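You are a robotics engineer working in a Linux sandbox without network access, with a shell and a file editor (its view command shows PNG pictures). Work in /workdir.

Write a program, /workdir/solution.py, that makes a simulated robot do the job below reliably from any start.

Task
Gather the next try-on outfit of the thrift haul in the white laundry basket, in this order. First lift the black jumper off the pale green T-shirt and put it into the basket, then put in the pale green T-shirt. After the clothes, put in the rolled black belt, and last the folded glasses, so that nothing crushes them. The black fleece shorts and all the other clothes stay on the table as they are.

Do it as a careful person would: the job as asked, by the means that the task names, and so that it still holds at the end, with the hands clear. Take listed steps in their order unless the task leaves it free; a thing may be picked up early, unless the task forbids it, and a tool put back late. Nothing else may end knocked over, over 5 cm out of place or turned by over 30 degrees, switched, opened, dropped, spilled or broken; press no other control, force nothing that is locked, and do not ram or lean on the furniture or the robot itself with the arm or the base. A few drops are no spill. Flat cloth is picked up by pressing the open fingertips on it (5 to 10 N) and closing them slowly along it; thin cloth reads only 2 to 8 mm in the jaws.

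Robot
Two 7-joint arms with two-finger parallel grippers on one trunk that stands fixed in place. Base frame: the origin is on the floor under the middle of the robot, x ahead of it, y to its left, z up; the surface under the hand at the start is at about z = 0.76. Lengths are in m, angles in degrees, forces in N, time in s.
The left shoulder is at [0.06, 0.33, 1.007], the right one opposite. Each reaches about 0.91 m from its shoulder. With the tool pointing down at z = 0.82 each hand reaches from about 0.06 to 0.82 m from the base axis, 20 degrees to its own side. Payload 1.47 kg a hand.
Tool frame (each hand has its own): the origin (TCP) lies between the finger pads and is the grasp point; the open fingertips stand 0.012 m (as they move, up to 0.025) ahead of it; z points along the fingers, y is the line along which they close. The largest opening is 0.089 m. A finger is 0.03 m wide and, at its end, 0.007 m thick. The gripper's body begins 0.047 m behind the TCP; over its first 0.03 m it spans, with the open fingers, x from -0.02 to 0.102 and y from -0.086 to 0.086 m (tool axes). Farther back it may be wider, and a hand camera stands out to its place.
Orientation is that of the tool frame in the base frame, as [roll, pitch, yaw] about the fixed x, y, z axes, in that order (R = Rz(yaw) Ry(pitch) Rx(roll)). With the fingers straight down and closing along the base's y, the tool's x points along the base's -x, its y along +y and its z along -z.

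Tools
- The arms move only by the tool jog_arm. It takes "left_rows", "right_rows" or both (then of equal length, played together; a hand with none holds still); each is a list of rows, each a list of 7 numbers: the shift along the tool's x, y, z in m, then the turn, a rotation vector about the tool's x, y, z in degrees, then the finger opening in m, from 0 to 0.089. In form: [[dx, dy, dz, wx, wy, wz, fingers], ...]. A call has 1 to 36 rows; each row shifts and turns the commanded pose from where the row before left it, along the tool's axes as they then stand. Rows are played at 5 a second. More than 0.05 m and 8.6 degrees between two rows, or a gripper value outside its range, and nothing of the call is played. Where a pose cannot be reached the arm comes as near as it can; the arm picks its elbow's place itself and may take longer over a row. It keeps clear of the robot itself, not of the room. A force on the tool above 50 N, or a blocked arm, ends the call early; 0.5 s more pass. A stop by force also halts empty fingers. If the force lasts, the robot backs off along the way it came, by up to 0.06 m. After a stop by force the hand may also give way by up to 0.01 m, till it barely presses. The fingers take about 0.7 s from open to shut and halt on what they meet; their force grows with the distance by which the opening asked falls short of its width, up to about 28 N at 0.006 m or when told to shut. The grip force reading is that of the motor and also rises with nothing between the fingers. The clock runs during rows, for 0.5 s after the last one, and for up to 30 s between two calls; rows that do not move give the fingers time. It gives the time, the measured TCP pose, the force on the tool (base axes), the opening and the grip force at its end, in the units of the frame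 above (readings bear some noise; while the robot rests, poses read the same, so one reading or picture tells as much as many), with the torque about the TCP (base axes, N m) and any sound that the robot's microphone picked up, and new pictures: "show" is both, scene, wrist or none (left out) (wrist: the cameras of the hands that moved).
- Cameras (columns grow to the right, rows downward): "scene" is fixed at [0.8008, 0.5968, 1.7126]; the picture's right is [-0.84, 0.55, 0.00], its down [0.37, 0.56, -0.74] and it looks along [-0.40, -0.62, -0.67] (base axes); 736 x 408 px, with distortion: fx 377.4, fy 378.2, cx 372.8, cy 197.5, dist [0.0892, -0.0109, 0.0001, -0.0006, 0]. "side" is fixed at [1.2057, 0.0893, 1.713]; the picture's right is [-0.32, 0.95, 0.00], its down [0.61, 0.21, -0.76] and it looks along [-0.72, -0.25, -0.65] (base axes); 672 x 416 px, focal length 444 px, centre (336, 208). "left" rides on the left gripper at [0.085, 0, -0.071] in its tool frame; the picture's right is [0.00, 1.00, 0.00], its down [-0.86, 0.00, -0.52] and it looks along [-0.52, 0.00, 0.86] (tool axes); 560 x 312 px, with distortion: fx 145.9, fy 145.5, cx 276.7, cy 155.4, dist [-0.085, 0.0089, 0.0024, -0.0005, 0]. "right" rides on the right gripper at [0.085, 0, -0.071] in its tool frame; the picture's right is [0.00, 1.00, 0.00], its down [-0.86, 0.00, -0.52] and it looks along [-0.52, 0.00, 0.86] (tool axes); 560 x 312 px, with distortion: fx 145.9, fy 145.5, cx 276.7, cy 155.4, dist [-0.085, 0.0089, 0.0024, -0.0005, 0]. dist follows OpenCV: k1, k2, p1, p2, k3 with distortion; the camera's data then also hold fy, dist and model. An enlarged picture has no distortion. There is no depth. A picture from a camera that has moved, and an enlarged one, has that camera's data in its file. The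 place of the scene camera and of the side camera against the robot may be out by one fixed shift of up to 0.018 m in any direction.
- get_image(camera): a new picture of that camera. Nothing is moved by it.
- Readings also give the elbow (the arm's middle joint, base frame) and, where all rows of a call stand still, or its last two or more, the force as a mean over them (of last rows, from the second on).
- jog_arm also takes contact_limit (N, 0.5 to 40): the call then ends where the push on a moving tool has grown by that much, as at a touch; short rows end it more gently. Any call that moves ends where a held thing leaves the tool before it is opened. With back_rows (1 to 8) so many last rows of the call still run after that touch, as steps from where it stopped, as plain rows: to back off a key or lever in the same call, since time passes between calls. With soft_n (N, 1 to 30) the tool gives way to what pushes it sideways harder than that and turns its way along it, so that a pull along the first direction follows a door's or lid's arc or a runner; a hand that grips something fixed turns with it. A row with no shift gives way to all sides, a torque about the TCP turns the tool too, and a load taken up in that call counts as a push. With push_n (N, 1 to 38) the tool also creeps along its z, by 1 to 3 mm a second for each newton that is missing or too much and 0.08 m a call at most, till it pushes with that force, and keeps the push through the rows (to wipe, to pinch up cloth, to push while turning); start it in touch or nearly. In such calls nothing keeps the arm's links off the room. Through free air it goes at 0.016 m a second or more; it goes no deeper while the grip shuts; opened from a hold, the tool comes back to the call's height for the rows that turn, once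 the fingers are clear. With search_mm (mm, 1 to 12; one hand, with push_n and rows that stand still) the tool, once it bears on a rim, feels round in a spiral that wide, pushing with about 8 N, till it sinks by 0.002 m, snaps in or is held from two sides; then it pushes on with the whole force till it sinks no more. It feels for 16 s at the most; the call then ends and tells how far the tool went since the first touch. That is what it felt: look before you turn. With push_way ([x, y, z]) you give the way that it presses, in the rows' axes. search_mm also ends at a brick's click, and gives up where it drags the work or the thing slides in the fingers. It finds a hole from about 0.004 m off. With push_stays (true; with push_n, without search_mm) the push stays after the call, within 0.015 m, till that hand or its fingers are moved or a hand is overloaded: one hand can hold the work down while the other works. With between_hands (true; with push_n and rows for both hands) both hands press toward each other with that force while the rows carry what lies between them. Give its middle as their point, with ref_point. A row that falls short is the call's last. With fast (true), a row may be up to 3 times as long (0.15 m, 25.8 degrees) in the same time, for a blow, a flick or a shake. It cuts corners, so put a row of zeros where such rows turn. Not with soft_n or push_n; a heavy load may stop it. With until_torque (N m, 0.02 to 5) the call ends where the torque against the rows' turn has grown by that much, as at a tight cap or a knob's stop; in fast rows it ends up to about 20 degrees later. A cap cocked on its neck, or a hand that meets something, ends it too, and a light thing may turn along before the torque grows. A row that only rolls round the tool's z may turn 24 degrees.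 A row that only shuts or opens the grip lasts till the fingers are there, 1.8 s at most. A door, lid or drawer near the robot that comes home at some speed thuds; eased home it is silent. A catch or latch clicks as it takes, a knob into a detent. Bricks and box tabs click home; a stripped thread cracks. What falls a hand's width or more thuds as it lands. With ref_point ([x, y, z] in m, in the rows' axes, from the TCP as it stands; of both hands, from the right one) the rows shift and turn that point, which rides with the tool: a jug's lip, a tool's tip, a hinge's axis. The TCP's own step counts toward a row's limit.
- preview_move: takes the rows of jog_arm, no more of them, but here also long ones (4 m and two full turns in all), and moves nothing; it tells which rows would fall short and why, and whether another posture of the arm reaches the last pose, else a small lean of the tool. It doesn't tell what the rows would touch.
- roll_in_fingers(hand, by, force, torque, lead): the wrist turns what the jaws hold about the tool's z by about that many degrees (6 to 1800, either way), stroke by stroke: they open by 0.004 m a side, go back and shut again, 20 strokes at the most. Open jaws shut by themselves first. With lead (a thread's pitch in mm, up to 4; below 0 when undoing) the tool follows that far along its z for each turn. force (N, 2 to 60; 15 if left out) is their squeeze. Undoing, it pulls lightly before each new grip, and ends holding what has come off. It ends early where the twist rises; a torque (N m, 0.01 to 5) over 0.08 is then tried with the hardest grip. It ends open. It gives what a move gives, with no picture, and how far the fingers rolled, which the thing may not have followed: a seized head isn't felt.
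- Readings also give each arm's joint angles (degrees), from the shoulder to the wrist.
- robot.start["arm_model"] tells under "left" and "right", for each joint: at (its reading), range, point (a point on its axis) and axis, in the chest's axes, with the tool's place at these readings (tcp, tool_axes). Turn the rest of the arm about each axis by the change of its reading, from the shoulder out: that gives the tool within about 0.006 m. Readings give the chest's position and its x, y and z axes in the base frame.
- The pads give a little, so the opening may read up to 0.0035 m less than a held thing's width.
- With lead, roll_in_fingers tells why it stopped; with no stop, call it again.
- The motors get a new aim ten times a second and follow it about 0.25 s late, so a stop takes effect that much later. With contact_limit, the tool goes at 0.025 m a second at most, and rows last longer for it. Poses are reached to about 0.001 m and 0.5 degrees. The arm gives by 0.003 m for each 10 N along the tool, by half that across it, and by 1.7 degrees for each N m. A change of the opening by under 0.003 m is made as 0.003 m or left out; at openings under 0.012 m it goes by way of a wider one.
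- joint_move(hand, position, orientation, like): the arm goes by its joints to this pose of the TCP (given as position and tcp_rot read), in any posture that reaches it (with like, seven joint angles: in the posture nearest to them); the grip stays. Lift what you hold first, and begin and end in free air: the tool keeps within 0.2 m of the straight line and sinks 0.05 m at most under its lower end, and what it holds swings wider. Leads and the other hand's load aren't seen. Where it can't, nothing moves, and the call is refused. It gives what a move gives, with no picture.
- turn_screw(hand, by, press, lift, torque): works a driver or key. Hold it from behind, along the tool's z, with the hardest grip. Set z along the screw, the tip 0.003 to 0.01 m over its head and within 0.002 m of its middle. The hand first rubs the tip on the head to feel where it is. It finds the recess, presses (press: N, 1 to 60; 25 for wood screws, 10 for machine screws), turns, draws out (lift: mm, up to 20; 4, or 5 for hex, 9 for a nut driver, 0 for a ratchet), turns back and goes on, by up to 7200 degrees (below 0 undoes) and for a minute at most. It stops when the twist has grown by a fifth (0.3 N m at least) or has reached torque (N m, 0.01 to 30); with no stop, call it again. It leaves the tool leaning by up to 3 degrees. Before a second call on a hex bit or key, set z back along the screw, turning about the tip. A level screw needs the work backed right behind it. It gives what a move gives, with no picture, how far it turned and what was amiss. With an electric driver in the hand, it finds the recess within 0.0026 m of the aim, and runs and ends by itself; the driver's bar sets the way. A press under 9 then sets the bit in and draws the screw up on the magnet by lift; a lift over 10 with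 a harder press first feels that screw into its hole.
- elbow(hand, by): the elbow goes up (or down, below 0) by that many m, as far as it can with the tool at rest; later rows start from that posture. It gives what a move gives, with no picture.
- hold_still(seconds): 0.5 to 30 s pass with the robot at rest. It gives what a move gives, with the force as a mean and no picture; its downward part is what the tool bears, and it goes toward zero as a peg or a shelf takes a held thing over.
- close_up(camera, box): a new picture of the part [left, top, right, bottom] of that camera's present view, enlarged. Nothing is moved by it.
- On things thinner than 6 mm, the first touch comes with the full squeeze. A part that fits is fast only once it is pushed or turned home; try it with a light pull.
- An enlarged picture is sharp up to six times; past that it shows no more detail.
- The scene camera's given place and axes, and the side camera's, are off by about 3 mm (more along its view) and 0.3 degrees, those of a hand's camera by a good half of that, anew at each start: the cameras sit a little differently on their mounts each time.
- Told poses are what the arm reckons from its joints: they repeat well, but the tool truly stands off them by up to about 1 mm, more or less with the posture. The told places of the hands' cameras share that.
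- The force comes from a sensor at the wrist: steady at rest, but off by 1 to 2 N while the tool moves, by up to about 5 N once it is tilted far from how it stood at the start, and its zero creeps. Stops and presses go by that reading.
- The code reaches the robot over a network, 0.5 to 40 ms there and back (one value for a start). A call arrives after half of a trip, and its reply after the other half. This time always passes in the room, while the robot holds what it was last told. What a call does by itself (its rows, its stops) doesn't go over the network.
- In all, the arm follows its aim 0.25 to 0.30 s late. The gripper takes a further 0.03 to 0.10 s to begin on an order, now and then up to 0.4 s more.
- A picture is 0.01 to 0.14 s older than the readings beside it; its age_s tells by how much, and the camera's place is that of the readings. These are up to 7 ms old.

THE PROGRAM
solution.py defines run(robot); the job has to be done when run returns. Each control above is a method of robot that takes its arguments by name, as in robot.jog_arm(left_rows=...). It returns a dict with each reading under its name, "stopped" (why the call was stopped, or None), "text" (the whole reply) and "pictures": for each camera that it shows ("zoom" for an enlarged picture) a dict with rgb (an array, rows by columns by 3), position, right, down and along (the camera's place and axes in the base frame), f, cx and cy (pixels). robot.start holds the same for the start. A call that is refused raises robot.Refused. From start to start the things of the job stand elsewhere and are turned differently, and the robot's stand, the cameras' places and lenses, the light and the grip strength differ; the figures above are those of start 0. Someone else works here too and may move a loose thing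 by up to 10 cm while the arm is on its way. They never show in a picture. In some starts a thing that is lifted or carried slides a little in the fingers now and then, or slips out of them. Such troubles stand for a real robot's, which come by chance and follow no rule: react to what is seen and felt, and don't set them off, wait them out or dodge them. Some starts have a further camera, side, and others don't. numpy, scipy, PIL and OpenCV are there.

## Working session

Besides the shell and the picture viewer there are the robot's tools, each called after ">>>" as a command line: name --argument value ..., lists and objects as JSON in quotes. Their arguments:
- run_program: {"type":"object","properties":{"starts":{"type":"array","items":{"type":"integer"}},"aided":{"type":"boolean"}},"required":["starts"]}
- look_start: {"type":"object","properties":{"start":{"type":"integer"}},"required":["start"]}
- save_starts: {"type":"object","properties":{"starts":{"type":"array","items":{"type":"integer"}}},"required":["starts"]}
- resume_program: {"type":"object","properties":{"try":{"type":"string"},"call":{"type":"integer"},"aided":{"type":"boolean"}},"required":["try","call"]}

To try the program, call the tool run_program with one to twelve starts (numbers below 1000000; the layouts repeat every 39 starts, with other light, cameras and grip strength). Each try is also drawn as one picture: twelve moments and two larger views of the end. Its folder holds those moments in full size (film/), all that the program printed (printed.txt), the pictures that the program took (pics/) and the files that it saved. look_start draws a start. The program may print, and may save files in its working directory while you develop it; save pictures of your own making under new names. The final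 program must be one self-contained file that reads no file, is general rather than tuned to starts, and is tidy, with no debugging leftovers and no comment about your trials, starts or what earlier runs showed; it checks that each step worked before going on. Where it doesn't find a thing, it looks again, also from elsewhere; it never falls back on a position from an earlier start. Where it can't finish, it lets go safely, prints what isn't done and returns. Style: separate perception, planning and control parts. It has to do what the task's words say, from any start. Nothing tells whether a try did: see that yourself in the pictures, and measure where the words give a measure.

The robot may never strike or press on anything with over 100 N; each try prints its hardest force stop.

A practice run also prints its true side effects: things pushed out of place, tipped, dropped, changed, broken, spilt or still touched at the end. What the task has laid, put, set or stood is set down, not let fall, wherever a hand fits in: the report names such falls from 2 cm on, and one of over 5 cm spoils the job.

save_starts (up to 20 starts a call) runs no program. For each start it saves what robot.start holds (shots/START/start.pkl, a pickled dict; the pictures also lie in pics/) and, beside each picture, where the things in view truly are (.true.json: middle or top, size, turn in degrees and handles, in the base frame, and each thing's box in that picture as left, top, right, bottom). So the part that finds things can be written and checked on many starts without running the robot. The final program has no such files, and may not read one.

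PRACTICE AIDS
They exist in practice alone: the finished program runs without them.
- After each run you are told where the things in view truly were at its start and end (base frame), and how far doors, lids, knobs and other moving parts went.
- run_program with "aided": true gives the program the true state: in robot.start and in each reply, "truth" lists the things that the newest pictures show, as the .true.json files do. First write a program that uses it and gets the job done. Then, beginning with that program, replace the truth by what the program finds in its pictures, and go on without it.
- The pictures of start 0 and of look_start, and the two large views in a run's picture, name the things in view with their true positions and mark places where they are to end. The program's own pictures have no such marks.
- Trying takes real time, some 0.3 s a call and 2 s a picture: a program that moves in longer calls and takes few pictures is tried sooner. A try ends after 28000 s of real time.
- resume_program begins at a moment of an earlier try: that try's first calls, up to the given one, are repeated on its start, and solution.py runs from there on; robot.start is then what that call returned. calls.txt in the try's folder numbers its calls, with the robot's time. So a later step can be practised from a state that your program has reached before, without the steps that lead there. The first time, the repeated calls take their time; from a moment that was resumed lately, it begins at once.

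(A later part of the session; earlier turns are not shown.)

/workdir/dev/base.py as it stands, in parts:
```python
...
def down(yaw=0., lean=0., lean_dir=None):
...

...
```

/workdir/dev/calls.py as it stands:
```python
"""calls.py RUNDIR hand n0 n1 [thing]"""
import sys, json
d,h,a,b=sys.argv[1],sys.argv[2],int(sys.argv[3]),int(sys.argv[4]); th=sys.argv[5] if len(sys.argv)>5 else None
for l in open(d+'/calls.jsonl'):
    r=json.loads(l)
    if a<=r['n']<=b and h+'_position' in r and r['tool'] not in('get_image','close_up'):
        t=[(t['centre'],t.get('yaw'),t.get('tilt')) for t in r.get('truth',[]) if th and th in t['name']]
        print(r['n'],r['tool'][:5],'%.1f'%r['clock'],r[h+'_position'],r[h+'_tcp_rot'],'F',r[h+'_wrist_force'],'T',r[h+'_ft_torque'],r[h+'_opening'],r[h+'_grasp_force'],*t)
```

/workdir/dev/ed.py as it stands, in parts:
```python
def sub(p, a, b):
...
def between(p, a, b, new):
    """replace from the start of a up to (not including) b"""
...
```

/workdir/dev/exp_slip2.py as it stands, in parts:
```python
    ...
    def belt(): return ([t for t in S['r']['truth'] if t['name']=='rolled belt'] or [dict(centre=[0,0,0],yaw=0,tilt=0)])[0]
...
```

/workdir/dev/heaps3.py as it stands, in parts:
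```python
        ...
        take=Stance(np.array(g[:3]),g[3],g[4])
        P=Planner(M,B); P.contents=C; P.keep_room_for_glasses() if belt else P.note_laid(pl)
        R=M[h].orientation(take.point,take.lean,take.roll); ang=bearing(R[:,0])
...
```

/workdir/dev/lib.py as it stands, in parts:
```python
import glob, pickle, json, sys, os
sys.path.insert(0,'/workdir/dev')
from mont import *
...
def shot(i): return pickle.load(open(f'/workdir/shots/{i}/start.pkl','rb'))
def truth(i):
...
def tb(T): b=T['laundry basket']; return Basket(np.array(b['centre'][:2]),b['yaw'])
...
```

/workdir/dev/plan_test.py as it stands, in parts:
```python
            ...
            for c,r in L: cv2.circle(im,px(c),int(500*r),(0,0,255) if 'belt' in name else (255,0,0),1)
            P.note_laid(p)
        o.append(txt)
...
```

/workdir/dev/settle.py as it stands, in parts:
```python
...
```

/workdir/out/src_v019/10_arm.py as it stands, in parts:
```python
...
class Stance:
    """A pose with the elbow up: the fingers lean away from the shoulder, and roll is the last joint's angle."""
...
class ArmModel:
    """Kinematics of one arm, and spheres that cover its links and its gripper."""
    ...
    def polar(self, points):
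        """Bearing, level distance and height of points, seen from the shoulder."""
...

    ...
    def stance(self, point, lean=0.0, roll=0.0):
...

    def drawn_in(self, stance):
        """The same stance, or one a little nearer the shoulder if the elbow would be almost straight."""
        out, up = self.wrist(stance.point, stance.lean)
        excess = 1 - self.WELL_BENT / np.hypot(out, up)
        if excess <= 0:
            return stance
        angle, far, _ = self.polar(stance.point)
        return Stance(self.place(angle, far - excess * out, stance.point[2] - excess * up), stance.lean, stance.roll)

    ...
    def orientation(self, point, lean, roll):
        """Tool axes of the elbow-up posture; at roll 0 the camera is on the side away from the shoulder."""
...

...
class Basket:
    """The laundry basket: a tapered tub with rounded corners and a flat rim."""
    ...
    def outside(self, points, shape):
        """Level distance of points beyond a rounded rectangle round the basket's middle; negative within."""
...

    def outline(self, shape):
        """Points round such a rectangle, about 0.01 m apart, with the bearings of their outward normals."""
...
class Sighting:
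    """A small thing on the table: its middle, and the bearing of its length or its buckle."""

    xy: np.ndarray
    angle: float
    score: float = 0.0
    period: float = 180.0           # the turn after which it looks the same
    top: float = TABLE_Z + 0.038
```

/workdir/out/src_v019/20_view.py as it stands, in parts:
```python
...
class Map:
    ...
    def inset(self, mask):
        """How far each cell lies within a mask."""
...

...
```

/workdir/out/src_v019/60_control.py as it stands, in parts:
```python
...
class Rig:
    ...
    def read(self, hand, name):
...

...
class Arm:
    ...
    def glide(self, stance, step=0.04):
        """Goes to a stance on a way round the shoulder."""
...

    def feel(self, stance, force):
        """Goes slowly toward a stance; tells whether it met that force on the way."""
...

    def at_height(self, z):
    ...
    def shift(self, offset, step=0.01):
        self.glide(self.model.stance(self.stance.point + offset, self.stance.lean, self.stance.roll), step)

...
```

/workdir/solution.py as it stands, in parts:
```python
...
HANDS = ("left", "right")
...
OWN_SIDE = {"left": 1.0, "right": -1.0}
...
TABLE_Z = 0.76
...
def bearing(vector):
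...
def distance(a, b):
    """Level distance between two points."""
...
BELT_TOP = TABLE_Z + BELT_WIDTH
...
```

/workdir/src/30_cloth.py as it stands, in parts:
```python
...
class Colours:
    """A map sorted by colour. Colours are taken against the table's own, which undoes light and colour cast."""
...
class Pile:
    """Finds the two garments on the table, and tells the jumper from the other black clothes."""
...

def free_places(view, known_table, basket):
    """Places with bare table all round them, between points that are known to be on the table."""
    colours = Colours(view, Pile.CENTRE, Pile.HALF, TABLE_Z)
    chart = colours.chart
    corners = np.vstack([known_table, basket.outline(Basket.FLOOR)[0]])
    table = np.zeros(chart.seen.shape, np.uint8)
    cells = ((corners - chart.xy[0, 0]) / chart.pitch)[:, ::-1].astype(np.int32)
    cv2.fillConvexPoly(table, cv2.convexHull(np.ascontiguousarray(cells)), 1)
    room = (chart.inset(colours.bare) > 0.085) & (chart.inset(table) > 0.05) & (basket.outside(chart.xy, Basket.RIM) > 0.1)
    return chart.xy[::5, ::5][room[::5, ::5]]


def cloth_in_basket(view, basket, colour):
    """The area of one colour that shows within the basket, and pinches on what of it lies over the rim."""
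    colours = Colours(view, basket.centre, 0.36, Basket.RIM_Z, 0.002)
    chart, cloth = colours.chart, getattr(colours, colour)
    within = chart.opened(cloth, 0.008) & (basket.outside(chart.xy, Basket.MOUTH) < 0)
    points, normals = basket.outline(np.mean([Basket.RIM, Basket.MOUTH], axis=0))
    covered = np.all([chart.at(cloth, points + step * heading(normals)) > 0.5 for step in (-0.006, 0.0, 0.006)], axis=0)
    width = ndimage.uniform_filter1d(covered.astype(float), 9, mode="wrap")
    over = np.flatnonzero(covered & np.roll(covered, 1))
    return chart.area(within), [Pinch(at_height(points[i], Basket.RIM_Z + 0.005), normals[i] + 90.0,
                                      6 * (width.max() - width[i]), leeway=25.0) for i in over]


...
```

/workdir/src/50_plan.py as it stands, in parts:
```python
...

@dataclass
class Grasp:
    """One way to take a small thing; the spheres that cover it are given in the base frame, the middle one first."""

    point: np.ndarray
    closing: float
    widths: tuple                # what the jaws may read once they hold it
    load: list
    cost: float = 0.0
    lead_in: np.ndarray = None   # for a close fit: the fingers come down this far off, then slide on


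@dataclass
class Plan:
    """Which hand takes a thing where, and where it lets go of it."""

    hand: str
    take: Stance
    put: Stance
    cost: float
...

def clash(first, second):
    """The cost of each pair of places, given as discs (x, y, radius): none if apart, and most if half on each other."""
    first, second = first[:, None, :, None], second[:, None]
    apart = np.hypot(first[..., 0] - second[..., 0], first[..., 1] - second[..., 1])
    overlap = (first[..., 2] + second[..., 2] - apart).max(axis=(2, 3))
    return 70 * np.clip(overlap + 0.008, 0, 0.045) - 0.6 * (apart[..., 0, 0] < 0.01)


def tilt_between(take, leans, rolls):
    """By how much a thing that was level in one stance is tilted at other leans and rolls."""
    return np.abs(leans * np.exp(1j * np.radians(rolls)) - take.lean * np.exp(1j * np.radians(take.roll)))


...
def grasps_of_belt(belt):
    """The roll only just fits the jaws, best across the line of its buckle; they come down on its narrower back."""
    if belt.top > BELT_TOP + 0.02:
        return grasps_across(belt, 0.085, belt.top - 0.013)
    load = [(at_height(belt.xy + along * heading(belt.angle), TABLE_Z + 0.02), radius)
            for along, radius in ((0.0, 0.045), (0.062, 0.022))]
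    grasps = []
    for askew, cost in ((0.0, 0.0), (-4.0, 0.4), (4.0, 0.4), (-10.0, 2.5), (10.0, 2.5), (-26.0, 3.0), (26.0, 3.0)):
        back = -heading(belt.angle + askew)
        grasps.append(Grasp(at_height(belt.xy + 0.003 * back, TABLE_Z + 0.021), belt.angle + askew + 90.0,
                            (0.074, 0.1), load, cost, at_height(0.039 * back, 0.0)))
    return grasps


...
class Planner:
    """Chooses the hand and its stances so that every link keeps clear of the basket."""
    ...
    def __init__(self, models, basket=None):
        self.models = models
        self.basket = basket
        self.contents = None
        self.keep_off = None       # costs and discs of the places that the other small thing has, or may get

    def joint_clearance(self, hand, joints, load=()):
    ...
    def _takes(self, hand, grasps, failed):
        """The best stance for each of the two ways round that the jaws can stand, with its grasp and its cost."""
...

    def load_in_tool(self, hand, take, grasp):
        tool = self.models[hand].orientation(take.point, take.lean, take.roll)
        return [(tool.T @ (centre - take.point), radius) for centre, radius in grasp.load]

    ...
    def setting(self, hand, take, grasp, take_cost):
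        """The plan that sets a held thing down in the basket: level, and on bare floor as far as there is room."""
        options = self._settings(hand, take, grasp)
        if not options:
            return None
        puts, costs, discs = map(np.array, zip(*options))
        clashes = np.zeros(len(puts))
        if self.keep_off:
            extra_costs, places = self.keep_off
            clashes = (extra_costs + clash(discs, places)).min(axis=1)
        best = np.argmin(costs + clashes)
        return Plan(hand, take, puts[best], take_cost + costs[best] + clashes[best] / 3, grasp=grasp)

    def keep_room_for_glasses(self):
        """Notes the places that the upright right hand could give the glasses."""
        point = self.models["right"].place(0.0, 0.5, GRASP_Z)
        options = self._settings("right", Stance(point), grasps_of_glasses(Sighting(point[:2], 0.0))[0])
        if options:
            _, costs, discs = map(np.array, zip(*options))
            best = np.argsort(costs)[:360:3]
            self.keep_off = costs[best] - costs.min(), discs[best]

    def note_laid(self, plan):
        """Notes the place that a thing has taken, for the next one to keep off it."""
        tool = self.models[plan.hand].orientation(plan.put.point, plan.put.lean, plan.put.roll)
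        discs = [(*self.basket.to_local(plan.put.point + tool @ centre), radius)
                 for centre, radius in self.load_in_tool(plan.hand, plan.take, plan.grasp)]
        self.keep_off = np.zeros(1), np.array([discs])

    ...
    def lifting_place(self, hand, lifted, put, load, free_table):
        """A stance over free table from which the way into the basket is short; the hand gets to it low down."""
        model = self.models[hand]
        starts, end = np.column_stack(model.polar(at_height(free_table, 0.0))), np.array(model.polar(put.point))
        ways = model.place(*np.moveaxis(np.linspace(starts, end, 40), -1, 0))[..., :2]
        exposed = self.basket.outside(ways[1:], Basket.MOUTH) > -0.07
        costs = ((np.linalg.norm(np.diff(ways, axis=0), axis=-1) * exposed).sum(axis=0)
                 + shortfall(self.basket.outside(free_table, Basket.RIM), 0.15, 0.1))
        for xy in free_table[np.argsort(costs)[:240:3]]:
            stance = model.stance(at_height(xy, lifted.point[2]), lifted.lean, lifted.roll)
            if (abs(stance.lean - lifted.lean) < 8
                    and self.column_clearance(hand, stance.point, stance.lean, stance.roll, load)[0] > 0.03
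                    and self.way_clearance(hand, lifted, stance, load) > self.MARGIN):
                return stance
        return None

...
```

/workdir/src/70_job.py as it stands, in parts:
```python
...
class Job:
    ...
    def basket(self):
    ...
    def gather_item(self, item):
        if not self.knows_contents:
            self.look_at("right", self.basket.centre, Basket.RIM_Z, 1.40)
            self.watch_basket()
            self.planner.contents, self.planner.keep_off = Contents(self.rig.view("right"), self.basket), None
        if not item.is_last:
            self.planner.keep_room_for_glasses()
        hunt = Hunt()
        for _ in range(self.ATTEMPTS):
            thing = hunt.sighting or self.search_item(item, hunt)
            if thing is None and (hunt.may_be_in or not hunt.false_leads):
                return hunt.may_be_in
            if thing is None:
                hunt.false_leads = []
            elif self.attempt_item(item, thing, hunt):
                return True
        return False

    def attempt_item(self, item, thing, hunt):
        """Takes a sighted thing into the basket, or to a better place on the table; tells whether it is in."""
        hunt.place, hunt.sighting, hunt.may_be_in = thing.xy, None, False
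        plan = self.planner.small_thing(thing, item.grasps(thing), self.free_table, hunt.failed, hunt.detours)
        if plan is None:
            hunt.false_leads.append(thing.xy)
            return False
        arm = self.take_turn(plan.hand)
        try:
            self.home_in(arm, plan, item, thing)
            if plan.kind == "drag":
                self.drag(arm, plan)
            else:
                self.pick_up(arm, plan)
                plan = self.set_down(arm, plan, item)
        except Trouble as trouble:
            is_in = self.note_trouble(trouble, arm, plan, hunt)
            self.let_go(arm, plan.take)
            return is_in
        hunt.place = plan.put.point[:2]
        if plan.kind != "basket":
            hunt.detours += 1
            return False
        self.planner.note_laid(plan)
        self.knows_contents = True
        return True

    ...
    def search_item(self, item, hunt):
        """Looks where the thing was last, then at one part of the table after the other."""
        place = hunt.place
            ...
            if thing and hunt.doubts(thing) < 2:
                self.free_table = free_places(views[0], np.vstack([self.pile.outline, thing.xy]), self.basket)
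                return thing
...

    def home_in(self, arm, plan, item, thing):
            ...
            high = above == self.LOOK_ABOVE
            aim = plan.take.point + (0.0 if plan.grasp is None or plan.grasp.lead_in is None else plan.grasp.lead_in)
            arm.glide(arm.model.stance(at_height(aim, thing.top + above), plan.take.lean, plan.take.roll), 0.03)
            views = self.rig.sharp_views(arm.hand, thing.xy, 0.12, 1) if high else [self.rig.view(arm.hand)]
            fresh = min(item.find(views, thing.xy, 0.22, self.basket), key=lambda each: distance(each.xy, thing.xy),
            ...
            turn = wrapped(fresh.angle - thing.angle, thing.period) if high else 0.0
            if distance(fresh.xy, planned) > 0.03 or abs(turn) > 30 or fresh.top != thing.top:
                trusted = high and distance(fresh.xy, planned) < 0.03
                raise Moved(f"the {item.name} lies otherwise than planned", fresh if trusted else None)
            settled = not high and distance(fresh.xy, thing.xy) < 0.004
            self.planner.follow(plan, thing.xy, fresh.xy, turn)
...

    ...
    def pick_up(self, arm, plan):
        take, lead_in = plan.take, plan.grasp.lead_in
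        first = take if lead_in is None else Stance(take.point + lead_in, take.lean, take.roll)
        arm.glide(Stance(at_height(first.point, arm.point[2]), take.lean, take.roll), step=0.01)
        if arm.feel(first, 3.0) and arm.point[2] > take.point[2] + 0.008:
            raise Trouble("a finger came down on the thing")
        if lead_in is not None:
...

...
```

```bash
cd /workdir && python3 - <<'E'
import sys; sys.path.insert(0,'/workdir/dev')
from ed import *
sub('src/10_arm.py','''    def drawn_in(self, stance):''','''    def shifted(self, stance, offset):
        """A stance moved by an offset, with the jaws' bearing unchanged."""
        point = stance.point + offset
        swung = self.polar(point)[0] - self.polar(stance.point)[0]
        return self.stance(point, stance.lean, stance.roll - OWN_SIDE[self.hand] * swung)

    def drawn_in(self, stance):''')
sub('src/60_control.py','self.glide(self.model.stance(self.stance.point + offset, self.stance.lean, self.stance.roll), step)','self.glide(self.model.shifted(self.stance, offset), step)')
sub('src/10_arm.py','''    top: float = TABLE_Z + 0.038
''','''    top: float = TABLE_Z + 0.038

    @property
    def on_edge(self):
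        return self.top > TABLE_Z + 0.06
''')
sub('src/50_plan.py','if belt.top > BELT_TOP + 0.02:','if belt.on_edge:')
sub('src/70_job.py','''            aim = plan.take.point + (0.0 if plan.grasp is None or plan.grasp.lead_in is None else plan.grasp.lead_in)
            arm.glide(arm.model.stance(at_height(aim, thing.top + above), plan.take.lean, plan.take.roll), 0.03)
''','''            aim = self.planner.landing(plan)
            arm.glide(arm.model.stance(at_height(aim.point, thing.top + above), aim.lean, aim.roll), step=0.03)
''')
sub('src/70_job.py','or fresh.top != thing.top:','or fresh.on_edge != thing.on_edge:')
sub('src/70_job.py','settled = not high and distance(fresh.xy, thing.xy) < 0.004','settled = thing.on_edge or (not high and distance(fresh.xy, thing.xy) < 0.004)')
sub('src/70_job.py','''        take, lead_in = plan.take, plan.grasp.lead_in
        first = take if lead_in is None else Stance(take.point + lead_in, take.lean, take.roll)
        arm.glide(Stance(at_height(first.point, arm.point[2]), take.lean, take.roll), step=0.01)
        if arm.feel(first, 3.0) and arm.point[2] > take.point[2] + 0.008:
''','''        landing, lead_in = self.planner.landing(plan), plan.grasp.lead_in
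        arm.glide(arm.model.stance(at_height(landing.point, arm.point[2]), landing.lean, landing.roll), step=0.01)
        if arm.feel(landing, 3.0) and arm.point[2] > landing.point[2] + 0.008:
''')
sub('src/50_plan.py','''    def load_in_tool(self''','''    def landing(self, plan):
        """The stance to which the open hand comes down."""
        if plan.grasp is None or plan.grasp.lead_in is None:
            return plan.take
        return self.models[plan.hand].shifted(plan.take, plan.grasp.lead_in)

    def load_in_tool(self''')
E
python3 - <<'E'
import sys
sys.path.insert(0,'/workdir/dev')
from lib import *
s=shot(20); M={h:ArmModel(h,s) for h in HANDS}; P=Planner(M,tb(truth(20)))
for h in HANDS:
  for t,g,c in P._takes(h,grasps_of_belt(Sighting(np.array([.249,.109]),32.)),()):
    L=P.landing(Plan(h,t,t,0,grasp=g)); print(h,g.closing,bearing(M[h].orientation(L.point,L.lean,L.roll)[:,1]),t.roll,L.roll)
E
cat src/*.py dev/spy.py dev/trace.py dev/exp_edge.py > solution.py; python3 -c "import ast;ast.parse(open('solution.py').read())"
```

```text
left 122.0 122.0 -98.00736082187584 -90.28786697745147
left 122.0 -58.00000000000002 81.9926391781242 89.71213302254856
right 122.0 122.0 -145.0999190775459 -142.2213815821178
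right 122.0 -58.00000000000001 34.900080922454094 37.7786184178822
```

>>> run_program --starts '[16,20,55,13]' --aided true

```text
start 16: the program ran to its end; ended at 263 s after 151 calls; force stops 0; side effects: none; picture: runs/021_start16/film.png
truly, at the start (base frame, m): black jumper middle [0.607, 0.122, 0.787], its own corners (two of the hem, then the upper outer ends) [[0.62, 0.183, 0.787], [0.601, 0.198, 0.788], [0.425, 0.215, 0.775], [0.817, 0.195, 0.767]], the middle of its top edge [0.626, 0.229, 0.789], 37% lying open; laundry basket middle [0.378, -0.413, 0.895], turned -83.0 degrees; pale green T-shirt middle [0.559, 0.18, 0.769], its own corners (two of the hem, then the upper outer ends) [[0.712, 0.118, 0.762], [0.716, 0.122, 0.763], [0.658, 0.113, 0.764], [0.655, 0.11, 0.766]], the middle of its top edge [0.675, 0.322, 0.781], 33% lying open; rolled belt middle [0.279, -0.009, 0.779], turned 46.0 degrees; folded glasses middle [0.278, 0.266, 0.781], turned -92.0 degrees
truly, at the end (base frame, m): black jumper middle [0.378, -0.461, 0.805], its own corners (two of the hem, then the upper outer ends) [[0.454, -0.602, 0.771], [0.327, -0.44, 0.819], [0.278, -0.346, 0.766], [0.425, -0.401, 0.766]], the middle of its top edge [0.389, -0.368, 0.785], 22% lying open; laundry basket middle [0.378, -0.413, 0.895], turned -83.0 degrees; pale green T-shirt middle [0.405, -0.402, 0.862], its own corners (two of the hem, then the upper outer ends) [[0.295, -0.381, 0.841], [0.499, -0.412, 0.839], [0.51, -0.444, 0.852], [0.403, -0.523, 0.872]], the middle of its top edge [0.504, -0.386, 0.878], 25% lying open; rolled belt middle [0.399, -0.277, 0.823], turned -21.0 degrees; folded glasses middle [0.332, -0.236, 0.824], turned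 152.0 degrees
All four things are in the basket.

start 20: the program ran to its end; ended at 330 s after 211 calls; force stops 0; side effects: none; picture: runs/021_start20/film.png
truly, at the start (base frame, m): black jumper middle [0.607, 0.172, 0.787], its own corners (two of the hem, then the upper outer ends) [[0.62, 0.233, 0.787], [0.601, 0.248, 0.788], [0.425, 0.265, 0.775], [0.817, 0.245, 0.767]], the middle of its top edge [0.626, 0.279, 0.789], 37% lying open; laundry basket middle [0.45, -0.281, 0.895], turned -7.0 degrees; pale green T-shirt middle [0.559, 0.23, 0.769], its own corners (two of the hem, then the upper outer ends) [[0.712, 0.168, 0.762], [0.716, 0.172, 0.763], [0.658, 0.163, 0.764], [0.655, 0.16, 0.766]], the middle of its top edge [0.675, 0.372, 0.781], 33% lying open; rolled belt middle [0.258, 0.123, 0.779], turned 33.0 degrees; folded glasses middle [0.309, 0.281, 0.781], turned 67.0 degrees
truly, at the end (base frame, m): black jumper middle [0.358, -0.307, 0.803], its own corners (two of the hem, then the upper outer ends) [[0.425, -0.37, 0.767], [0.283, -0.286, 0.772], [0.369, -0.164, 0.788], [0.505, -0.354, 0.781]], the middle of its top edge [0.428, -0.238, 0.793], 19% lying open; laundry basket middle [0.45, -0.281, 0.895], turned -7.0 degrees; pale green T-shirt middle [0.418, -0.214, 0.836], its own corners (two of the hem, then the upper outer ends) [[0.359, -0.208, 0.832], [0.426, -0.286, 0.831], [0.472, -0.236, 0.765], [0.319, -0.295, 0.854]], the middle of its top edge [0.471, -0.314, 0.818], 22% lying open; rolled belt middle [0.577, -0.242, 0.784], turned 29.0 degrees; folded glasses middle [0.577, -0.334, 0.785], turned 38.0 degrees
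All four things are in the basket.

start 55: the program ran to its end; ended at 374 s after 234 calls; force stops 0; side effects: none; picture: runs/021_start55/film.png
truly, at the start (base frame, m): black jumper middle [0.607, 0.122, 0.787], its own corners (two of the hem, then the upper outer ends) [[0.62, 0.183, 0.787], [0.601, 0.198, 0.788], [0.425, 0.215, 0.775], [0.817, 0.195, 0.767]], the middle of its top edge [0.626, 0.229, 0.789], 37% lying open; laundry basket middle [0.378, -0.413, 0.895], turned -83.0 degrees; pale green T-shirt middle [0.559, 0.18, 0.769], its own corners (two of the hem, then the upper outer ends) [[0.712, 0.118, 0.762], [0.716, 0.122, 0.763], [0.658, 0.113, 0.764], [0.655, 0.11, 0.766]], the middle of its top edge [0.675, 0.322, 0.781], 33% lying open; rolled belt middle [0.279, -0.009, 0.779], turned 46.0 degrees; folded glasses middle [0.278, 0.266, 0.781], turned -92.0 degrees
truly, at the end (base frame, m): black jumper middle [0.38, -0.463, 0.795], its own corners (two of the hem, then the upper outer ends) [[0.452, -0.622, 0.772], [0.352, -0.415, 0.771], [0.285, -0.314, 0.766], [0.503, -0.458, 0.766]], the middle of its top edge [0.417, -0.409, 0.767], 25% lying open; laundry basket middle [0.378, -0.413, 0.895], turned -83.0 degrees; pale green T-shirt middle [0.416, -0.427, 0.857], its own corners (two of the hem, then the upper outer ends) [[0.313, -0.384, 0.824], [0.491, -0.42, 0.806], [0.509, -0.52, 0.839], [0.376, -0.535, 0.862]], the middle of its top edge [0.461, -0.487, 0.874], 23% lying open; rolled belt middle [0.388, -0.265, 0.783], turned 151.0 degrees; folded glasses middle [0.401, -0.273, 0.826], turned 151.0 degrees
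All four things are in the basket.

start 13: the program ran to its end; ended at 404 s after 270 calls; force stops 0; side effects: none; picture: runs/021_start13/film.png
truly, at the start (base frame, m): black jumper middle [0.607, 0.222, 0.787], its own corners (two of the hem, then the upper outer ends) [[0.62, 0.283, 0.787], [0.601, 0.298, 0.788], [0.425, 0.315, 0.775], [0.817, 0.295, 0.767]], the middle of its top edge [0.626, 0.329, 0.789], 37% lying open; laundry basket middle [0.369, -0.242, 0.895], turned -86.0 degrees; pale green T-shirt middle [0.559, 0.28, 0.769], its own corners (two of the hem, then the upper outer ends) [[0.712, 0.218, 0.762], [0.716, 0.222, 0.763], [0.658, 0.213, 0.764], [0.655, 0.21, 0.766]], the middle of its top edge [0.675, 0.422, 0.781], 33% lying open; rolled belt middle [0.243, 0.142, 0.779], turned 96.0 degrees; folded glasses middle [0.343, 0.454, 0.781], turned -12.0 degrees
truly, at the end (base frame, m): black jumper middle [0.345, -0.17, 0.801], its own corners (two of the hem, then the upper outer ends) [[0.396, -0.153, 0.798], [0.381, -0.141, 0.806], [0.356, -0.069, 0.767], [0.452, -0.17, 0.766]], the middle of its top edge [0.411, -0.136, 0.786], 22% lying open; laundry basket middle [0.369, -0.242, 0.895], turned -86.0 degrees; pale green T-shirt middle [0.401, -0.124, 0.84], its own corners (two of the hem, then the upper outer ends) [[0.329, -0.038, 0.813], [0.444, -0.095, 0.766], [0.401, -0.232, 0.85], [0.318, -0.182, 0.871]], the middle of its top edge [0.402, -0.231, 0.874], 25% lying open; rolled belt middle [0.31, -0.328, 0.8], turned 137.0 degrees; folded glasses middle [0.43, -0.344, 0.794], turned -129.0 degrees
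All four things are in the basket.
```

```bash
cd /workdir && for s in 16 20 55 13; do echo == $s; awk '/gather_garment True pale/{f=1} f' runs/021_start$s/log.txt | grep -E "TIPPED|tip trouble|!!|STOPPED|grip |set_down|drag " | cut -c1-170 | head -14; done; python3 dev/settle.py runs/021_*; python3 dev/gaps.py runs/021_* | cut -c1-150
```

```text
== 16
80 grip  l [0.269, -0.02, 0.781] w0.0868 F0.0 t142
90 TIPPED 0.03 T([0.446, -0.03, 0.819] 46.0 tilt 90)
108 grip  l [0.441, -0.035, 0.83] w0.0360 F0.7 t188
122 set_down Plan(left basket ([0.441, -0.035, 0.83] l0 r92)->([0.392, -0.273, 0.837] l0 r40) c4.4) T([0.399, -0.277, 0.823] -21.0 tilt 90)
138 grip  r [0.275, 0.263, 0.791] w0.0464 F2.9 t238
151 set_down Plan(right basket ([0.275, 0.263, 0.789] l0 r-17)->([0.392, -0.273, 0.796] l0 r40) c2.5) T([0.332, -0.236, 0.824] 152.0 tilt 38)
== 20
73 !! home_in Moved the rolled belt lies otherwise than planned
73 tip trouble the rolled belt lies otherwise than planned
92 grip  l [0.298, 0.042, 0.782] w0.0857 F-0.1 t140
93 STOPPED stopped in row 5 (left hand): the held thing left the tool; the commanded pose is now the measured one
94 !! pick_up Slipped the left hand is empty
94 tip trouble the left hand is empty
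113 grip  l [0.303, 0.046, 0.781] w0.0857 F-0.3 t166
116 STOPPED stopped in row 18 (left hand): the held thing left the tool; the commanded pose is now the measured one
117 tip trouble the left hand is empty
139 STOPPED stopped in row 4 (right hand): the held thing left the tool; the commanded pose is now the measured one
142 grip  r [0.268, 0.181, 0.781] w0.0857 F0.1 t212
143 STOPPED stopped in row 5 (right hand): the held thing left the tool; the commanded pose is now the measured one
144 !! pick_up Slipped the right hand is empty
162 STOPPED stopped in row 4 (right hand): the held thing left the tool; the commanded pose is now the measured one
== 55
80 grip  l [0.272, -0.023, 0.781] w0.0882 F0.0 t135
90 TIPPED 0.12 T([0.563, -0.012, 0.779] -36.0 tilt 1)
108 grip  l [0.551, -0.005, 0.781] w0.0866 F0.2 t175
117 TIPPED 0.2 T([0.587, 0.047, 0.779] -38.0 tilt 1)
135 grip  l [0.577, 0.054, 0.782] w0.0855 F-0.2 t210
144 TIPPED 0.05 T([0.538, -0.081, 0.779] -59.0 tilt 1)
155 small_thing Plan(left drag ([0.539, -0.049, 0.823] l0 r90)->([0.611, 0.057, 0.823] l0 r90) c7.9) 
168 drag  l [0.614, 0.058, 1.14] w0.0885 F-0.8 t264
188 grip  r [0.607, 0.034, 0.781] w0.0863 F0.1 t291
203 set_down Plan(right basket ([0.604, 0.038, 0.781] l0 r84)->([0.394, -0.273, 0.788] l0 r-140) c2.8) T([0.387, -0.265, 0.785] 150.0 tilt 3)
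220 grip  r [0.274, 0.261, 0.792] w0.0456 F3.7 t346
234 set_down Plan(right basket ([0.274, 0.26, 0.789] l0 r-17)->([0.394, -0.273, 0.796] l0 r40) c1.4) T([0.401, -0.273, 0.826] 151.0 tilt 17)
== 13
87 small_thing Plan(left drag ([0.25, 0.127, 0.823] l0 r135)->([0.365, 0.208, 0.823] l0 r135) c7.7) 
99 drag  l [0.365, 0.206, 1.14] w0.0887 F0.0 t150
116 grip  l [0.358, 0.202, 0.781] w0.0856 F0.0 t174
119 STOPPED stopped in row 1 (left hand): the held thing left the tool; the commanded pose is now the measured one
120 !! set_down Slipped the left hand is empty
140 grip  l [0.505, 0.204, 0.781] w0.0859 F0.1 t208
142 STOPPED stopped in row 7 (left hand): the held thing left the tool; the commanded pose is now the measured one
143 !! set_down Slipped the left hand is empty
162 grip  l [0.421, 0.177, 0.782] w0.0856 F2.6 t240
164 STOPPED stopped in row 9 (left hand): the held thing left the tool; the commanded pose is now the measured one
165 !! set_down Slipped the left hand is empty
185 grip  l [0.531, 0.174, 0.781] w0.0856 F0.0 t274
187 STOPPED stopped in row 7 (left hand): the held thing left the tool; the commanded pose is now the measured one
188 !! set_down Slipped the left hand is empty
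021_13 b z62 t0 -> z40 t21 d38 | g z59 t26 -> z34 t69 d30
021_16 g z21 t0 -> z64 t38 d505 | g z144 t22 -> z64 t38 d73
021_20 b z24 t1 -> z24 t1 d3 | g z34 t19 -> z25 t0 d9
021_55 b z28 t1 -> z23 t1 d9 | g z67 t17 -> z66 t17 d1
runs/021_start13
runs/021_start16
runs/021_start20
runs/021_start55
```

View /workdir/runs/021_start16/film.png

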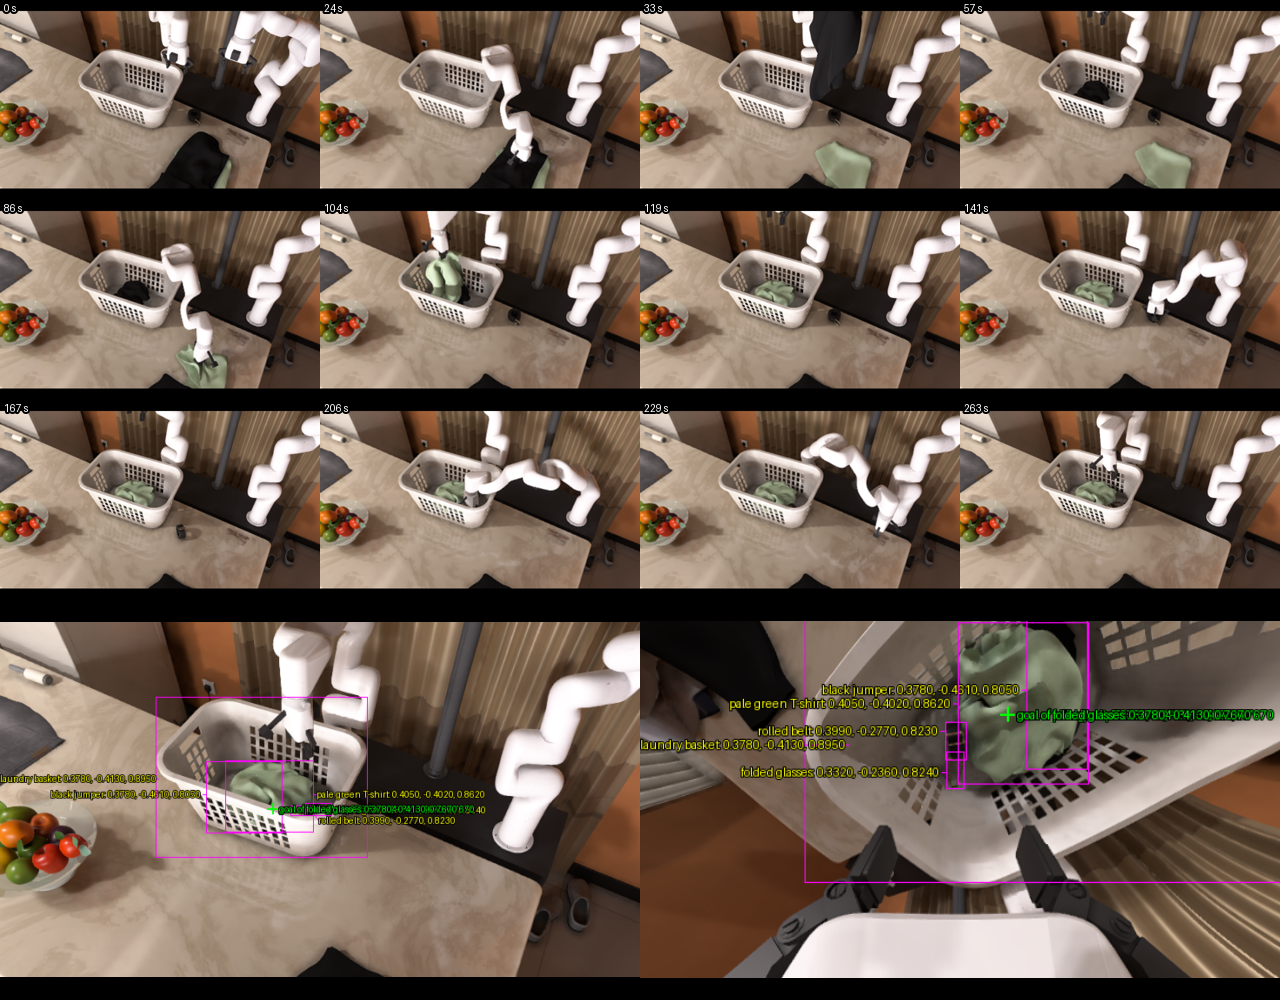

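```bash
cd /workdir && cat dev/grips.py | head -30; python3 dev/grips.py runs/0*_start13 runs/0*_start20 | cut -c1-170 | tail -40
```

```text
"""grips.py RUNDIRS : geometry of each grip on belt / glasses and what came of it"""
import sys,re; sys.path.insert(0,'/workdir/dev')
from lib import *
for rd in sys.argv[1:]:
    calls={}; T={}
    for l in open(rd+'/calls.jsonl'):
        d=json.loads(l)
        for t in d.get('truth',[]): T[t['name']]=t
        d['T']=dict(T); calls[d['n']]=d
    L=open(rd+'/log.txt').read().split('\n'); out=[]
    for i,l in enumerate(L):
        m=re.match(r'(\d+) grip\s+([lr]) ',l)
        if not m: continue
        d=calls[int(m.group(1))]; h={'l':'left','r':'right'}[m.group(2)]; p=np.array(d[h+'_position']); w=d[h+'_opening']
        t=d['T']['rolled belt' if w>.074 else 'folded glasses']; c=ring(t) if w>.074 else np.array(t['centre'][:2])
        ask=wrapped(d[h+'_tcp_rot'][2]-t['yaw'],180)
        end=next((x for x in L[i:] if re.match(r'\d+ (!!|set_down)',x)),'')
        out.append('%s%s a%+.0f k%+.0f w%.1f z%.0f %s'%('B' if w>.074 else 'G',h[0],1000*(p[:2]-c)@heading(t['yaw']),ask,1000*w,1000*(p[2]-.76),'SLIP' if 'Slipped' in end else 'ok' if '!!' not in end else 'trouble'))
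    print(rd[5:].replace('start',''),' | '.join(out))
009_13 
011_13 Bl a-10 k+2 w85.9 z23 ok | Gl a-4 k-0 w45.6 z30 ok
018_13 Bl a-5 k+0 w85.6 z22 ok | Gl a-3 k-0 w45.3 z30 ok
019_13 Bl a-7 k-2 w85.9 z21 ok | Gl a-2 k+0 w45.9 z29 ok
021_13 Bl a-0 k+0 w85.6 z21 SLIP | Bl a-4 k+1 w85.9 z21 SLIP | Bl a-4 k+0 w85.6 z22 SLIP | Bl a-0 k-1 w85.6 z21 SLIP | Bl a-3 k-1 w85.9 z21 ok | Gl a-1 k+0 w45.6 z30 SLIP
016_20 Bl a-10 k-0 w85.7 z21 ok | Gr a-5 k+0 w45.1 z31 SLIP | Gr a-4 k-0 w45.1 z31 SLIP | Gr a-5 k+0 w39.9 z30 ok
017_20 Bl a-11 k+2 w86.1 z21 ok | Gr a-3 k+1 w45.6 z32 ok
020_20 Br a-3 k-1 w86.3 z20 ok | Gr a-4 k+0 w45.6 z31 ok
021_20 Bl a-3 k-0 w85.7 z22 SLIP | Bl a-3 k-1 w85.7 z21 SLIP | Br a-3 k-0 w85.7 z21 SLIP | Br a-3 k-0 w85.7 z21 ok | Gr a-5 k+0 w44.7 z31 ok
```

```bash
cd /workdir && python3 dev/calls.py runs/021_start13 left 112 120 belt | cut -c1-190; python3 dev/calls.py runs/021_start13 left 140 143 belt | cut -c1-190; python3 dev/calls.py runs/021_start13 left 162 165 belt | cut -c1-190;  python3 dev/calls.py runs/021_start20 right 142 144 belt | cut -c1-190; tail -22 runs/021_start13/log.txt | cut -c1-170
```

```text
112 jog_a 166.6 [0.3788, 0.164, 0.7815] [-179.7, 0.3, 118.0] F [-0.2, -0.1, 0.2] T [0.01, -0.03, -0.01] 0.0887 0.1 ([0.351, 0.216, 0.779], 118.0, 1)
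113 jog_a 168.8 [0.3789, 0.1638, 0.7818] [-179.8, 0.3, 118.0] F [0.0, -0.9, 0.7] T [0.02, -0.04, 0.0] 0.0623 1.3 ([0.35, 0.218, 0.779], 118.0, 1)
114 jog_a 169.7 [0.3789, 0.1638, 0.7818] [-179.8, 0.3, 118.0] F [-0.2, 0.0, 0.1] T [0.0, -0.04, 0.0] 0.0883 0.2 ([0.35, 0.218, 0.779], 118.0, 1)
115 jog_a 171.9 [0.3582, 0.2017, 0.7807] [179.9, 0.0, 118.0] F [-0.3, 0.0, 0.0] T [0.0, -0.04, -0.01] 0.0883 0.0 ([0.35, 0.218, 0.779], 118.0, 1)
116 jog_a 173.6 [0.3581, 0.2017, 0.7807] [179.8, 0.0, 118.0] F [-0.1, 0.1, 0.0] T [0.02, -0.04, -0.04] 0.0856 23.1 ([0.35, 0.218, 0.779], 118.0, 1)
117 jog_a 175.2 [0.3582, 0.2034, 0.8506] [179.9, 0.0, 118.0] F [-0.2, 0.0, -1.8] T [0.01, -0.03, 0.0] 0.0856 22.7 ([0.35, 0.219, 0.849], 118.0, 1)
118 jog_a 177.3 [0.5012, 0.1996, 0.8513] [-179.8, 0.3, 124.5] F [-0.1, 0.1, 0.2] T [-0.01, -0.02, -0.01] 0.0849 1.9 ([0.491, 0.213, 0.786], 124.0, 6)
119 jog_a 178.1 [0.5007, 0.2, 0.8606] [-179.8, 0.2, 124.9] F [-0.1, -0.2, -0.1] T [0.02, -0.04, 0.0] 0.0 18.6 ([0.495, 0.216, 0.779], 124.0, 1)
120 hold_ 179.4 [0.5003, 0.2001, 0.8604] [-179.8, 0.3, 124.9] F [-0.4, 0.0, -0.1] T [0.0, -0.05, -0.01] 0.0 18.4 ([0.495, 0.216, 0.779], 124.0, 1)
140 jog_a 208.3 [0.5048, 0.2039, 0.781] [-179.8, -0.1, 124.0] F [-0.3, 0.1, 0.1] T [0.0, -0.03, -0.02] 0.0859 23.1 ([0.493, 0.222, 0.779], 123.0, 1)
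141 jog_a 209.8 [0.5042, 0.2037, 0.851] [179.6, -0.2, 124.0] F [-0.4, 0.1, -1.8] T [-0.01, -0.06, 0.0] 0.0856 23.1 ([0.492, 0.222, 0.849], 123.0, 1)
142 jog_a 211.8 [0.3797, 0.1597, 0.8516] [179.9, 0.0, 112.0] F [-0.3, 0.1, -0.1] T [0.0, -0.04, 0.0] 0.022 2.5 ([0.413, 0.191, 0.779], 117.0, 1)
143 hold_ 213.1 [0.3796, 0.1597, 0.8515] [179.9, 0.0, 111.9] F [-0.2, 0.1, 0.0] T [-0.02, -0.04, -0.01] 0.0 17.9 ([0.413, 0.191, 0.779], 117.0, 1)
162 jog_a 240.3 [0.4212, 0.1772, 0.7818] [179.6, -0.1, 118.0] F [-0.8, 0.5, 2.6] T [0.0, -0.04, -0.04] 0.0856 22.8 ([0.411, 0.197, 0.779], 118.0, 1)
163 jog_a 241.9 [0.4202, 0.1783, 0.8512] [-179.6, 0.0, 118.0] F [-0.2, 0.3, -1.7] T [-0.05, -0.03, -0.01] 0.0856 22.5 ([0.41, 0.198, 0.848], 118.0, 1)
164 jog_a 244.5 [0.5806, 0.1598, 0.8523] [179.9, -0.1, 122.9] F [-0.2, 0.1, 0.8] T [-0.02, -0.04, 0.0] 0.0 3.4 ([0.521, 0.186, 0.779], 124.0, 1)
165 hold_ 245.8 [0.5806, 0.1598, 0.8522] [-180.0, -0.1, 122.9] F [-0.4, 0.0, 0.1] T [0.0, -0.05, 0.0] 0.0 16.4 ([0.521, 0.186, 0.779], 124.0, 1)
142 jog_a 211.5 [0.2682, 0.1807, 0.7812] [-179.9, -0.1, 41.9] F [-0.3, -0.1, 0.1] T [0.02, -0.02, 0.01] 0.0857 27.8 ([0.284, 0.195, 0.779], 42.0, 1)
143 jog_a 213.2 [0.2672, 0.1815, 0.8415] [179.9, 0.0, 42.0] F [-0.6, -0.2, 0.1] T [0.04, -0.08, -0.01] 0.0 20.2 ([0.284, 0.195, 0.779], 42.0, 1)
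144 hold_ 214.5 [0.2674, 0.1815, 0.8414] [179.9, 0.0, 42.0] F [-0.4, -0.4, 0.0] T [0.08, -0.05, -0.01] 0.0 20.2 ([0.284, 0.195, 0.779], 42.0, 1)
238 STOPPED stopped in row 5 (left hand): the held thing left the tool; the commanded pose is now the measured one
239 !! pick_up Slipped the left hand is empty
240 set_jaws  l [0.341, 0.452, 0.859] w0.0887 F-0.1 t356
241 let_go  l [0.34, 0.451, 1.141] w0.0887 F0.2 t358
243 place B([0.371, -0.242] 94.0) 
246 find_glasses [S([0.348, 0.47] 155 s0.31)] T([0.349, 0.474, 0.781] -24.0 tilt 0)
246 free_places arr166 
246 small_thing Plan(left basket ([0.348, 0.47, 0.789] l0 r-51)->([0.421, -0.314, 0.796] l6 r-51) c3.3) 
250 find_glasses [S([0.347, 0.472] 155 s0.29)] T([0.349, 0.474, 0.781] -24.0 tilt 0)
252 find_glasses [S([0.346, 0.473] 156 s0.26)] T([0.349, 0.474, 0.781] -24.0 tilt 0)
252 home_in  l [0.347, 0.472, 0.835] w0.0887 F0.1 t367
254 feel False l [0.347, 0.473, 0.789] w0.0887 F0.1 t370
255 set_jaws  l [0.348, 0.473, 0.79] w0.0456 F3.3 t372
255 grip  l [0.348, 0.473, 0.79] w0.0456 F3.3 t372
256 pick_up  l [0.346, 0.472, 0.859] w0.0400 F0.0 t373
261 place B([0.371, -0.242] 94.0) 
265 feel True l [0.422, -0.315, 0.829] w0.0400 F1.2 t397
266 place B([0.371, -0.242] 94.1) 
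267 set_jaws  l [0.421, -0.314, 0.828] w0.0698 F0.0 t399
269 set_jaws  l [0.422, -0.315, 0.903] w0.0251 F0.0 t402
270 set_down Plan(left basket ([0.346, 0.473, 0.789] l0 r-52)->([0.421, -0.314, 0.796] l6 r-51) c3.3) T([0.43, -0.344, 0.794] -129.0 tilt 69)
270 gather_item True folded glasses
```

```bash
cd /workdir && python3 - <<'E'
import sys; sys.path.insert(0,'/workdir/dev')
from ed import *
between('src/30_cloth.py','def free_places','def cloth_in_basket','''def free_places(view, thing, known_table, basket):
    """Places with bare table all round them once a thing is lifted, between points known to be on the table."""
    colours = Colours(view, Pile.CENTRE, Pile.HALF, TABLE_Z)
    chart = colours.chart
    bare = colours.bare | (np.linalg.norm(chart.xy - thing.xy, axis=-1) < 0.09)
    corners = np.vstack([thing.xy, known_table, basket.outline(Basket.FLOOR)[0]])
    table = np.zeros(chart.seen.shape, np.uint8)
    cells = ((corners - chart.xy[0, 0]) / chart.pitch)[:, ::-1].astype(np.int32)
    cv2.fillConvexPoly(table, cv2.convexHull(np.ascontiguousarray(cells)), 1)
    room = (chart.inset(bare) > 0.085) & (chart.inset(table) > 0.05) & (basket.outside(chart.xy, Basket.RIM) > 0.1)
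    return chart.xy[::5, ::5][room[::5, ::5]]


''')
sub('src/70_job.py','free_places(views[0], np.vstack([self.pile.outline, thing.xy]), self.basket)','free_places(views[0], thing, self.pile.outline, self.basket)')
sub('src/50_plan.py','''        costs = ((np.linalg.norm(np.diff(ways, axis=0), axis=-1) * exposed).sum(axis=0)
''','''        costs = ((np.linalg.norm(np.diff(ways, axis=0), axis=-1) * exposed).sum(axis=0)
                 + 0.2 * np.linalg.norm(free_table - lifted.point[:2], axis=1)
''')
sub('src/50_plan.py','''@dataclass
class Plan:''','''@dataclass
class Claim:
    """Places in the basket of which one has to be left to the other small thing."""

    costs: np.ndarray            # by how much each is worse than the best
    discs: np.ndarray            # x, y and radius of what it covers there, in the basket's own axes
    is_flat: bool = True         # whether the glasses can rest on top of the belt

    def clash(self, discs):
        """What other places cost it: nothing if they are apart, and most if the two lie half on each other."""
        first, second = discs[:, None, :, None], self.discs[:, None]
        apart = np.hypot(first[..., 0] - second[..., 0], first[..., 1] - second[..., 1])
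        overlap = (first[..., 2] + second[..., 2] - apart).max(axis=(2, 3))
        costs = 70 * np.clip(overlap + 0.008, 0, 0.045) - 0.6 * (apart[..., 0, 0] < 0.01)
        return (self.costs + costs * (1 if self.is_flat else 4)).min(axis=1)


@dataclass
class Plan:''')
between('src/50_plan.py','def clash(first, second):','def tilt_between','')
between('src/50_plan.py','''        clashes = np.zeros(len(puts))
''','''        best = np.argmin(costs + clashes)''','''        clashes = self.claim.clash(discs) if self.claim else np.zeros(len(puts))
''')
sub('src/50_plan.py','self.keep_off = costs[best] - costs.min(), discs[best]','self.claim = Claim(costs[best] - costs.min(), discs[best])')
sub('src/50_plan.py','self.keep_off = np.zeros(1), np.array([discs])','self.claim = Claim(np.zeros(1), np.array([discs]), not thing.on_edge)')
sub('src/50_plan.py','def note_laid(self, plan):','def note_laid(self, thing, plan):')
sub('src/50_plan.py','''        self.keep_off = None       # costs and discs of the places that the other small thing has, or may get
''','''        self.claim = None
''')
sub('src/70_job.py','self.planner.note_laid(plan)','self.planner.note_laid(thing, plan)')
sub('src/70_job.py','self.planner.keep_off = ','self.planner.claim = ')
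sub('dev/plan_test.py','P.note_laid(p)','P.note_laid(th,p)')
sub('dev/heaps3.py','P.note_laid(pl)','P.note_laid(Sighting(p,0),pl)')
E
cat src/*.py > /tmp/all.py; awk 'length>120{print FILENAME": "FNR": "$0}' src/*.py; python3 -m pyflakes /tmp/all.py 2>&1 | head; python3 - <<'E'
import ast,re,collections
s=open('/tmp/all.py').read(); t=ast.parse(s)
names=[n.name for n in ast.walk(t) if isinstance(n,(ast.FunctionDef,ast.ClassDef))]
names+=[x.id for n in ast.walk(t) if isinstance(n,(ast.Assign,ast.AnnAssign)) for tt in (n.targets if isinstance(n,ast.Assign) else [n.target]) for x in ast.walk(tt) if isinstance(x,ast.Name)]
names+=[x.attr for n in ast.walk(t) if isinstance(n,ast.Assign) for tt in n.targets for x in ast.walk(tt) if isinstance(x,ast.Attribute)]
print([n for n in set(names) if len(re.findall(r'\b%s\b'%n,s))<2])
for f in ast.walk(t):
    if isinstance(f,ast.FunctionDef):
        st={x.id for x in ast.walk(f) if isinstance(x,ast.Name) and isinstance(x.ctx,ast.Store)}|{a.arg for a in f.args.args}
        ld={x.id for x in ast.walk(f) if isinstance(x,ast.Name) and isinstance(x.ctx,ast.Load)}
        u=st-ld-{'_','self'}
        if u: print(f.name,u)
E
```

```text
src/20_view.py: 119:         return ndimage.map_coordinates(np.asarray(image, np.float32), cells.reshape(2, -1), order=1).reshape(cells.shape[1:])
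src/35_small.py: 89:     rims = np.array([[BELT_RADIUS * c, side * BELT_WIDTH / 2, BELT_RADIUS * s] for c, s in directions for side in (-1, 1)])
src/50_plan.py: 157:         roomy = np.any([self.column_clearance("right", points, leans, roll) > 0.025 for roll in range(-90, 91, 45)], axis=0)
src/50_plan.py: 201:         gaps = self.column_clearance(hand, at_height(points, np.where(points[:, 2] > Basket.RIM_Z, HOVER_Z, points[:, 2])),
src/50_plan.py: 391:         for wish, roll, off in itertools.product((0.0, 10.0, 20.0, 30.0), np.arange(-135.0, 136.0, 45.0), (0.005, 0.02)):
src/60_control.py: 38:             view.hide_spheres(model.spheres(self.read(hand, "joint angles"))[0][shown], model.sphere_radius[shown] + 0.008)
src/60_control.py: 175:             stopped = self.rig.act("joint_move", hand=self.hand, position=tcp[0].tolist(), like=list(map(float, joints)),
python3.13: No module named pyflakes
[]
```

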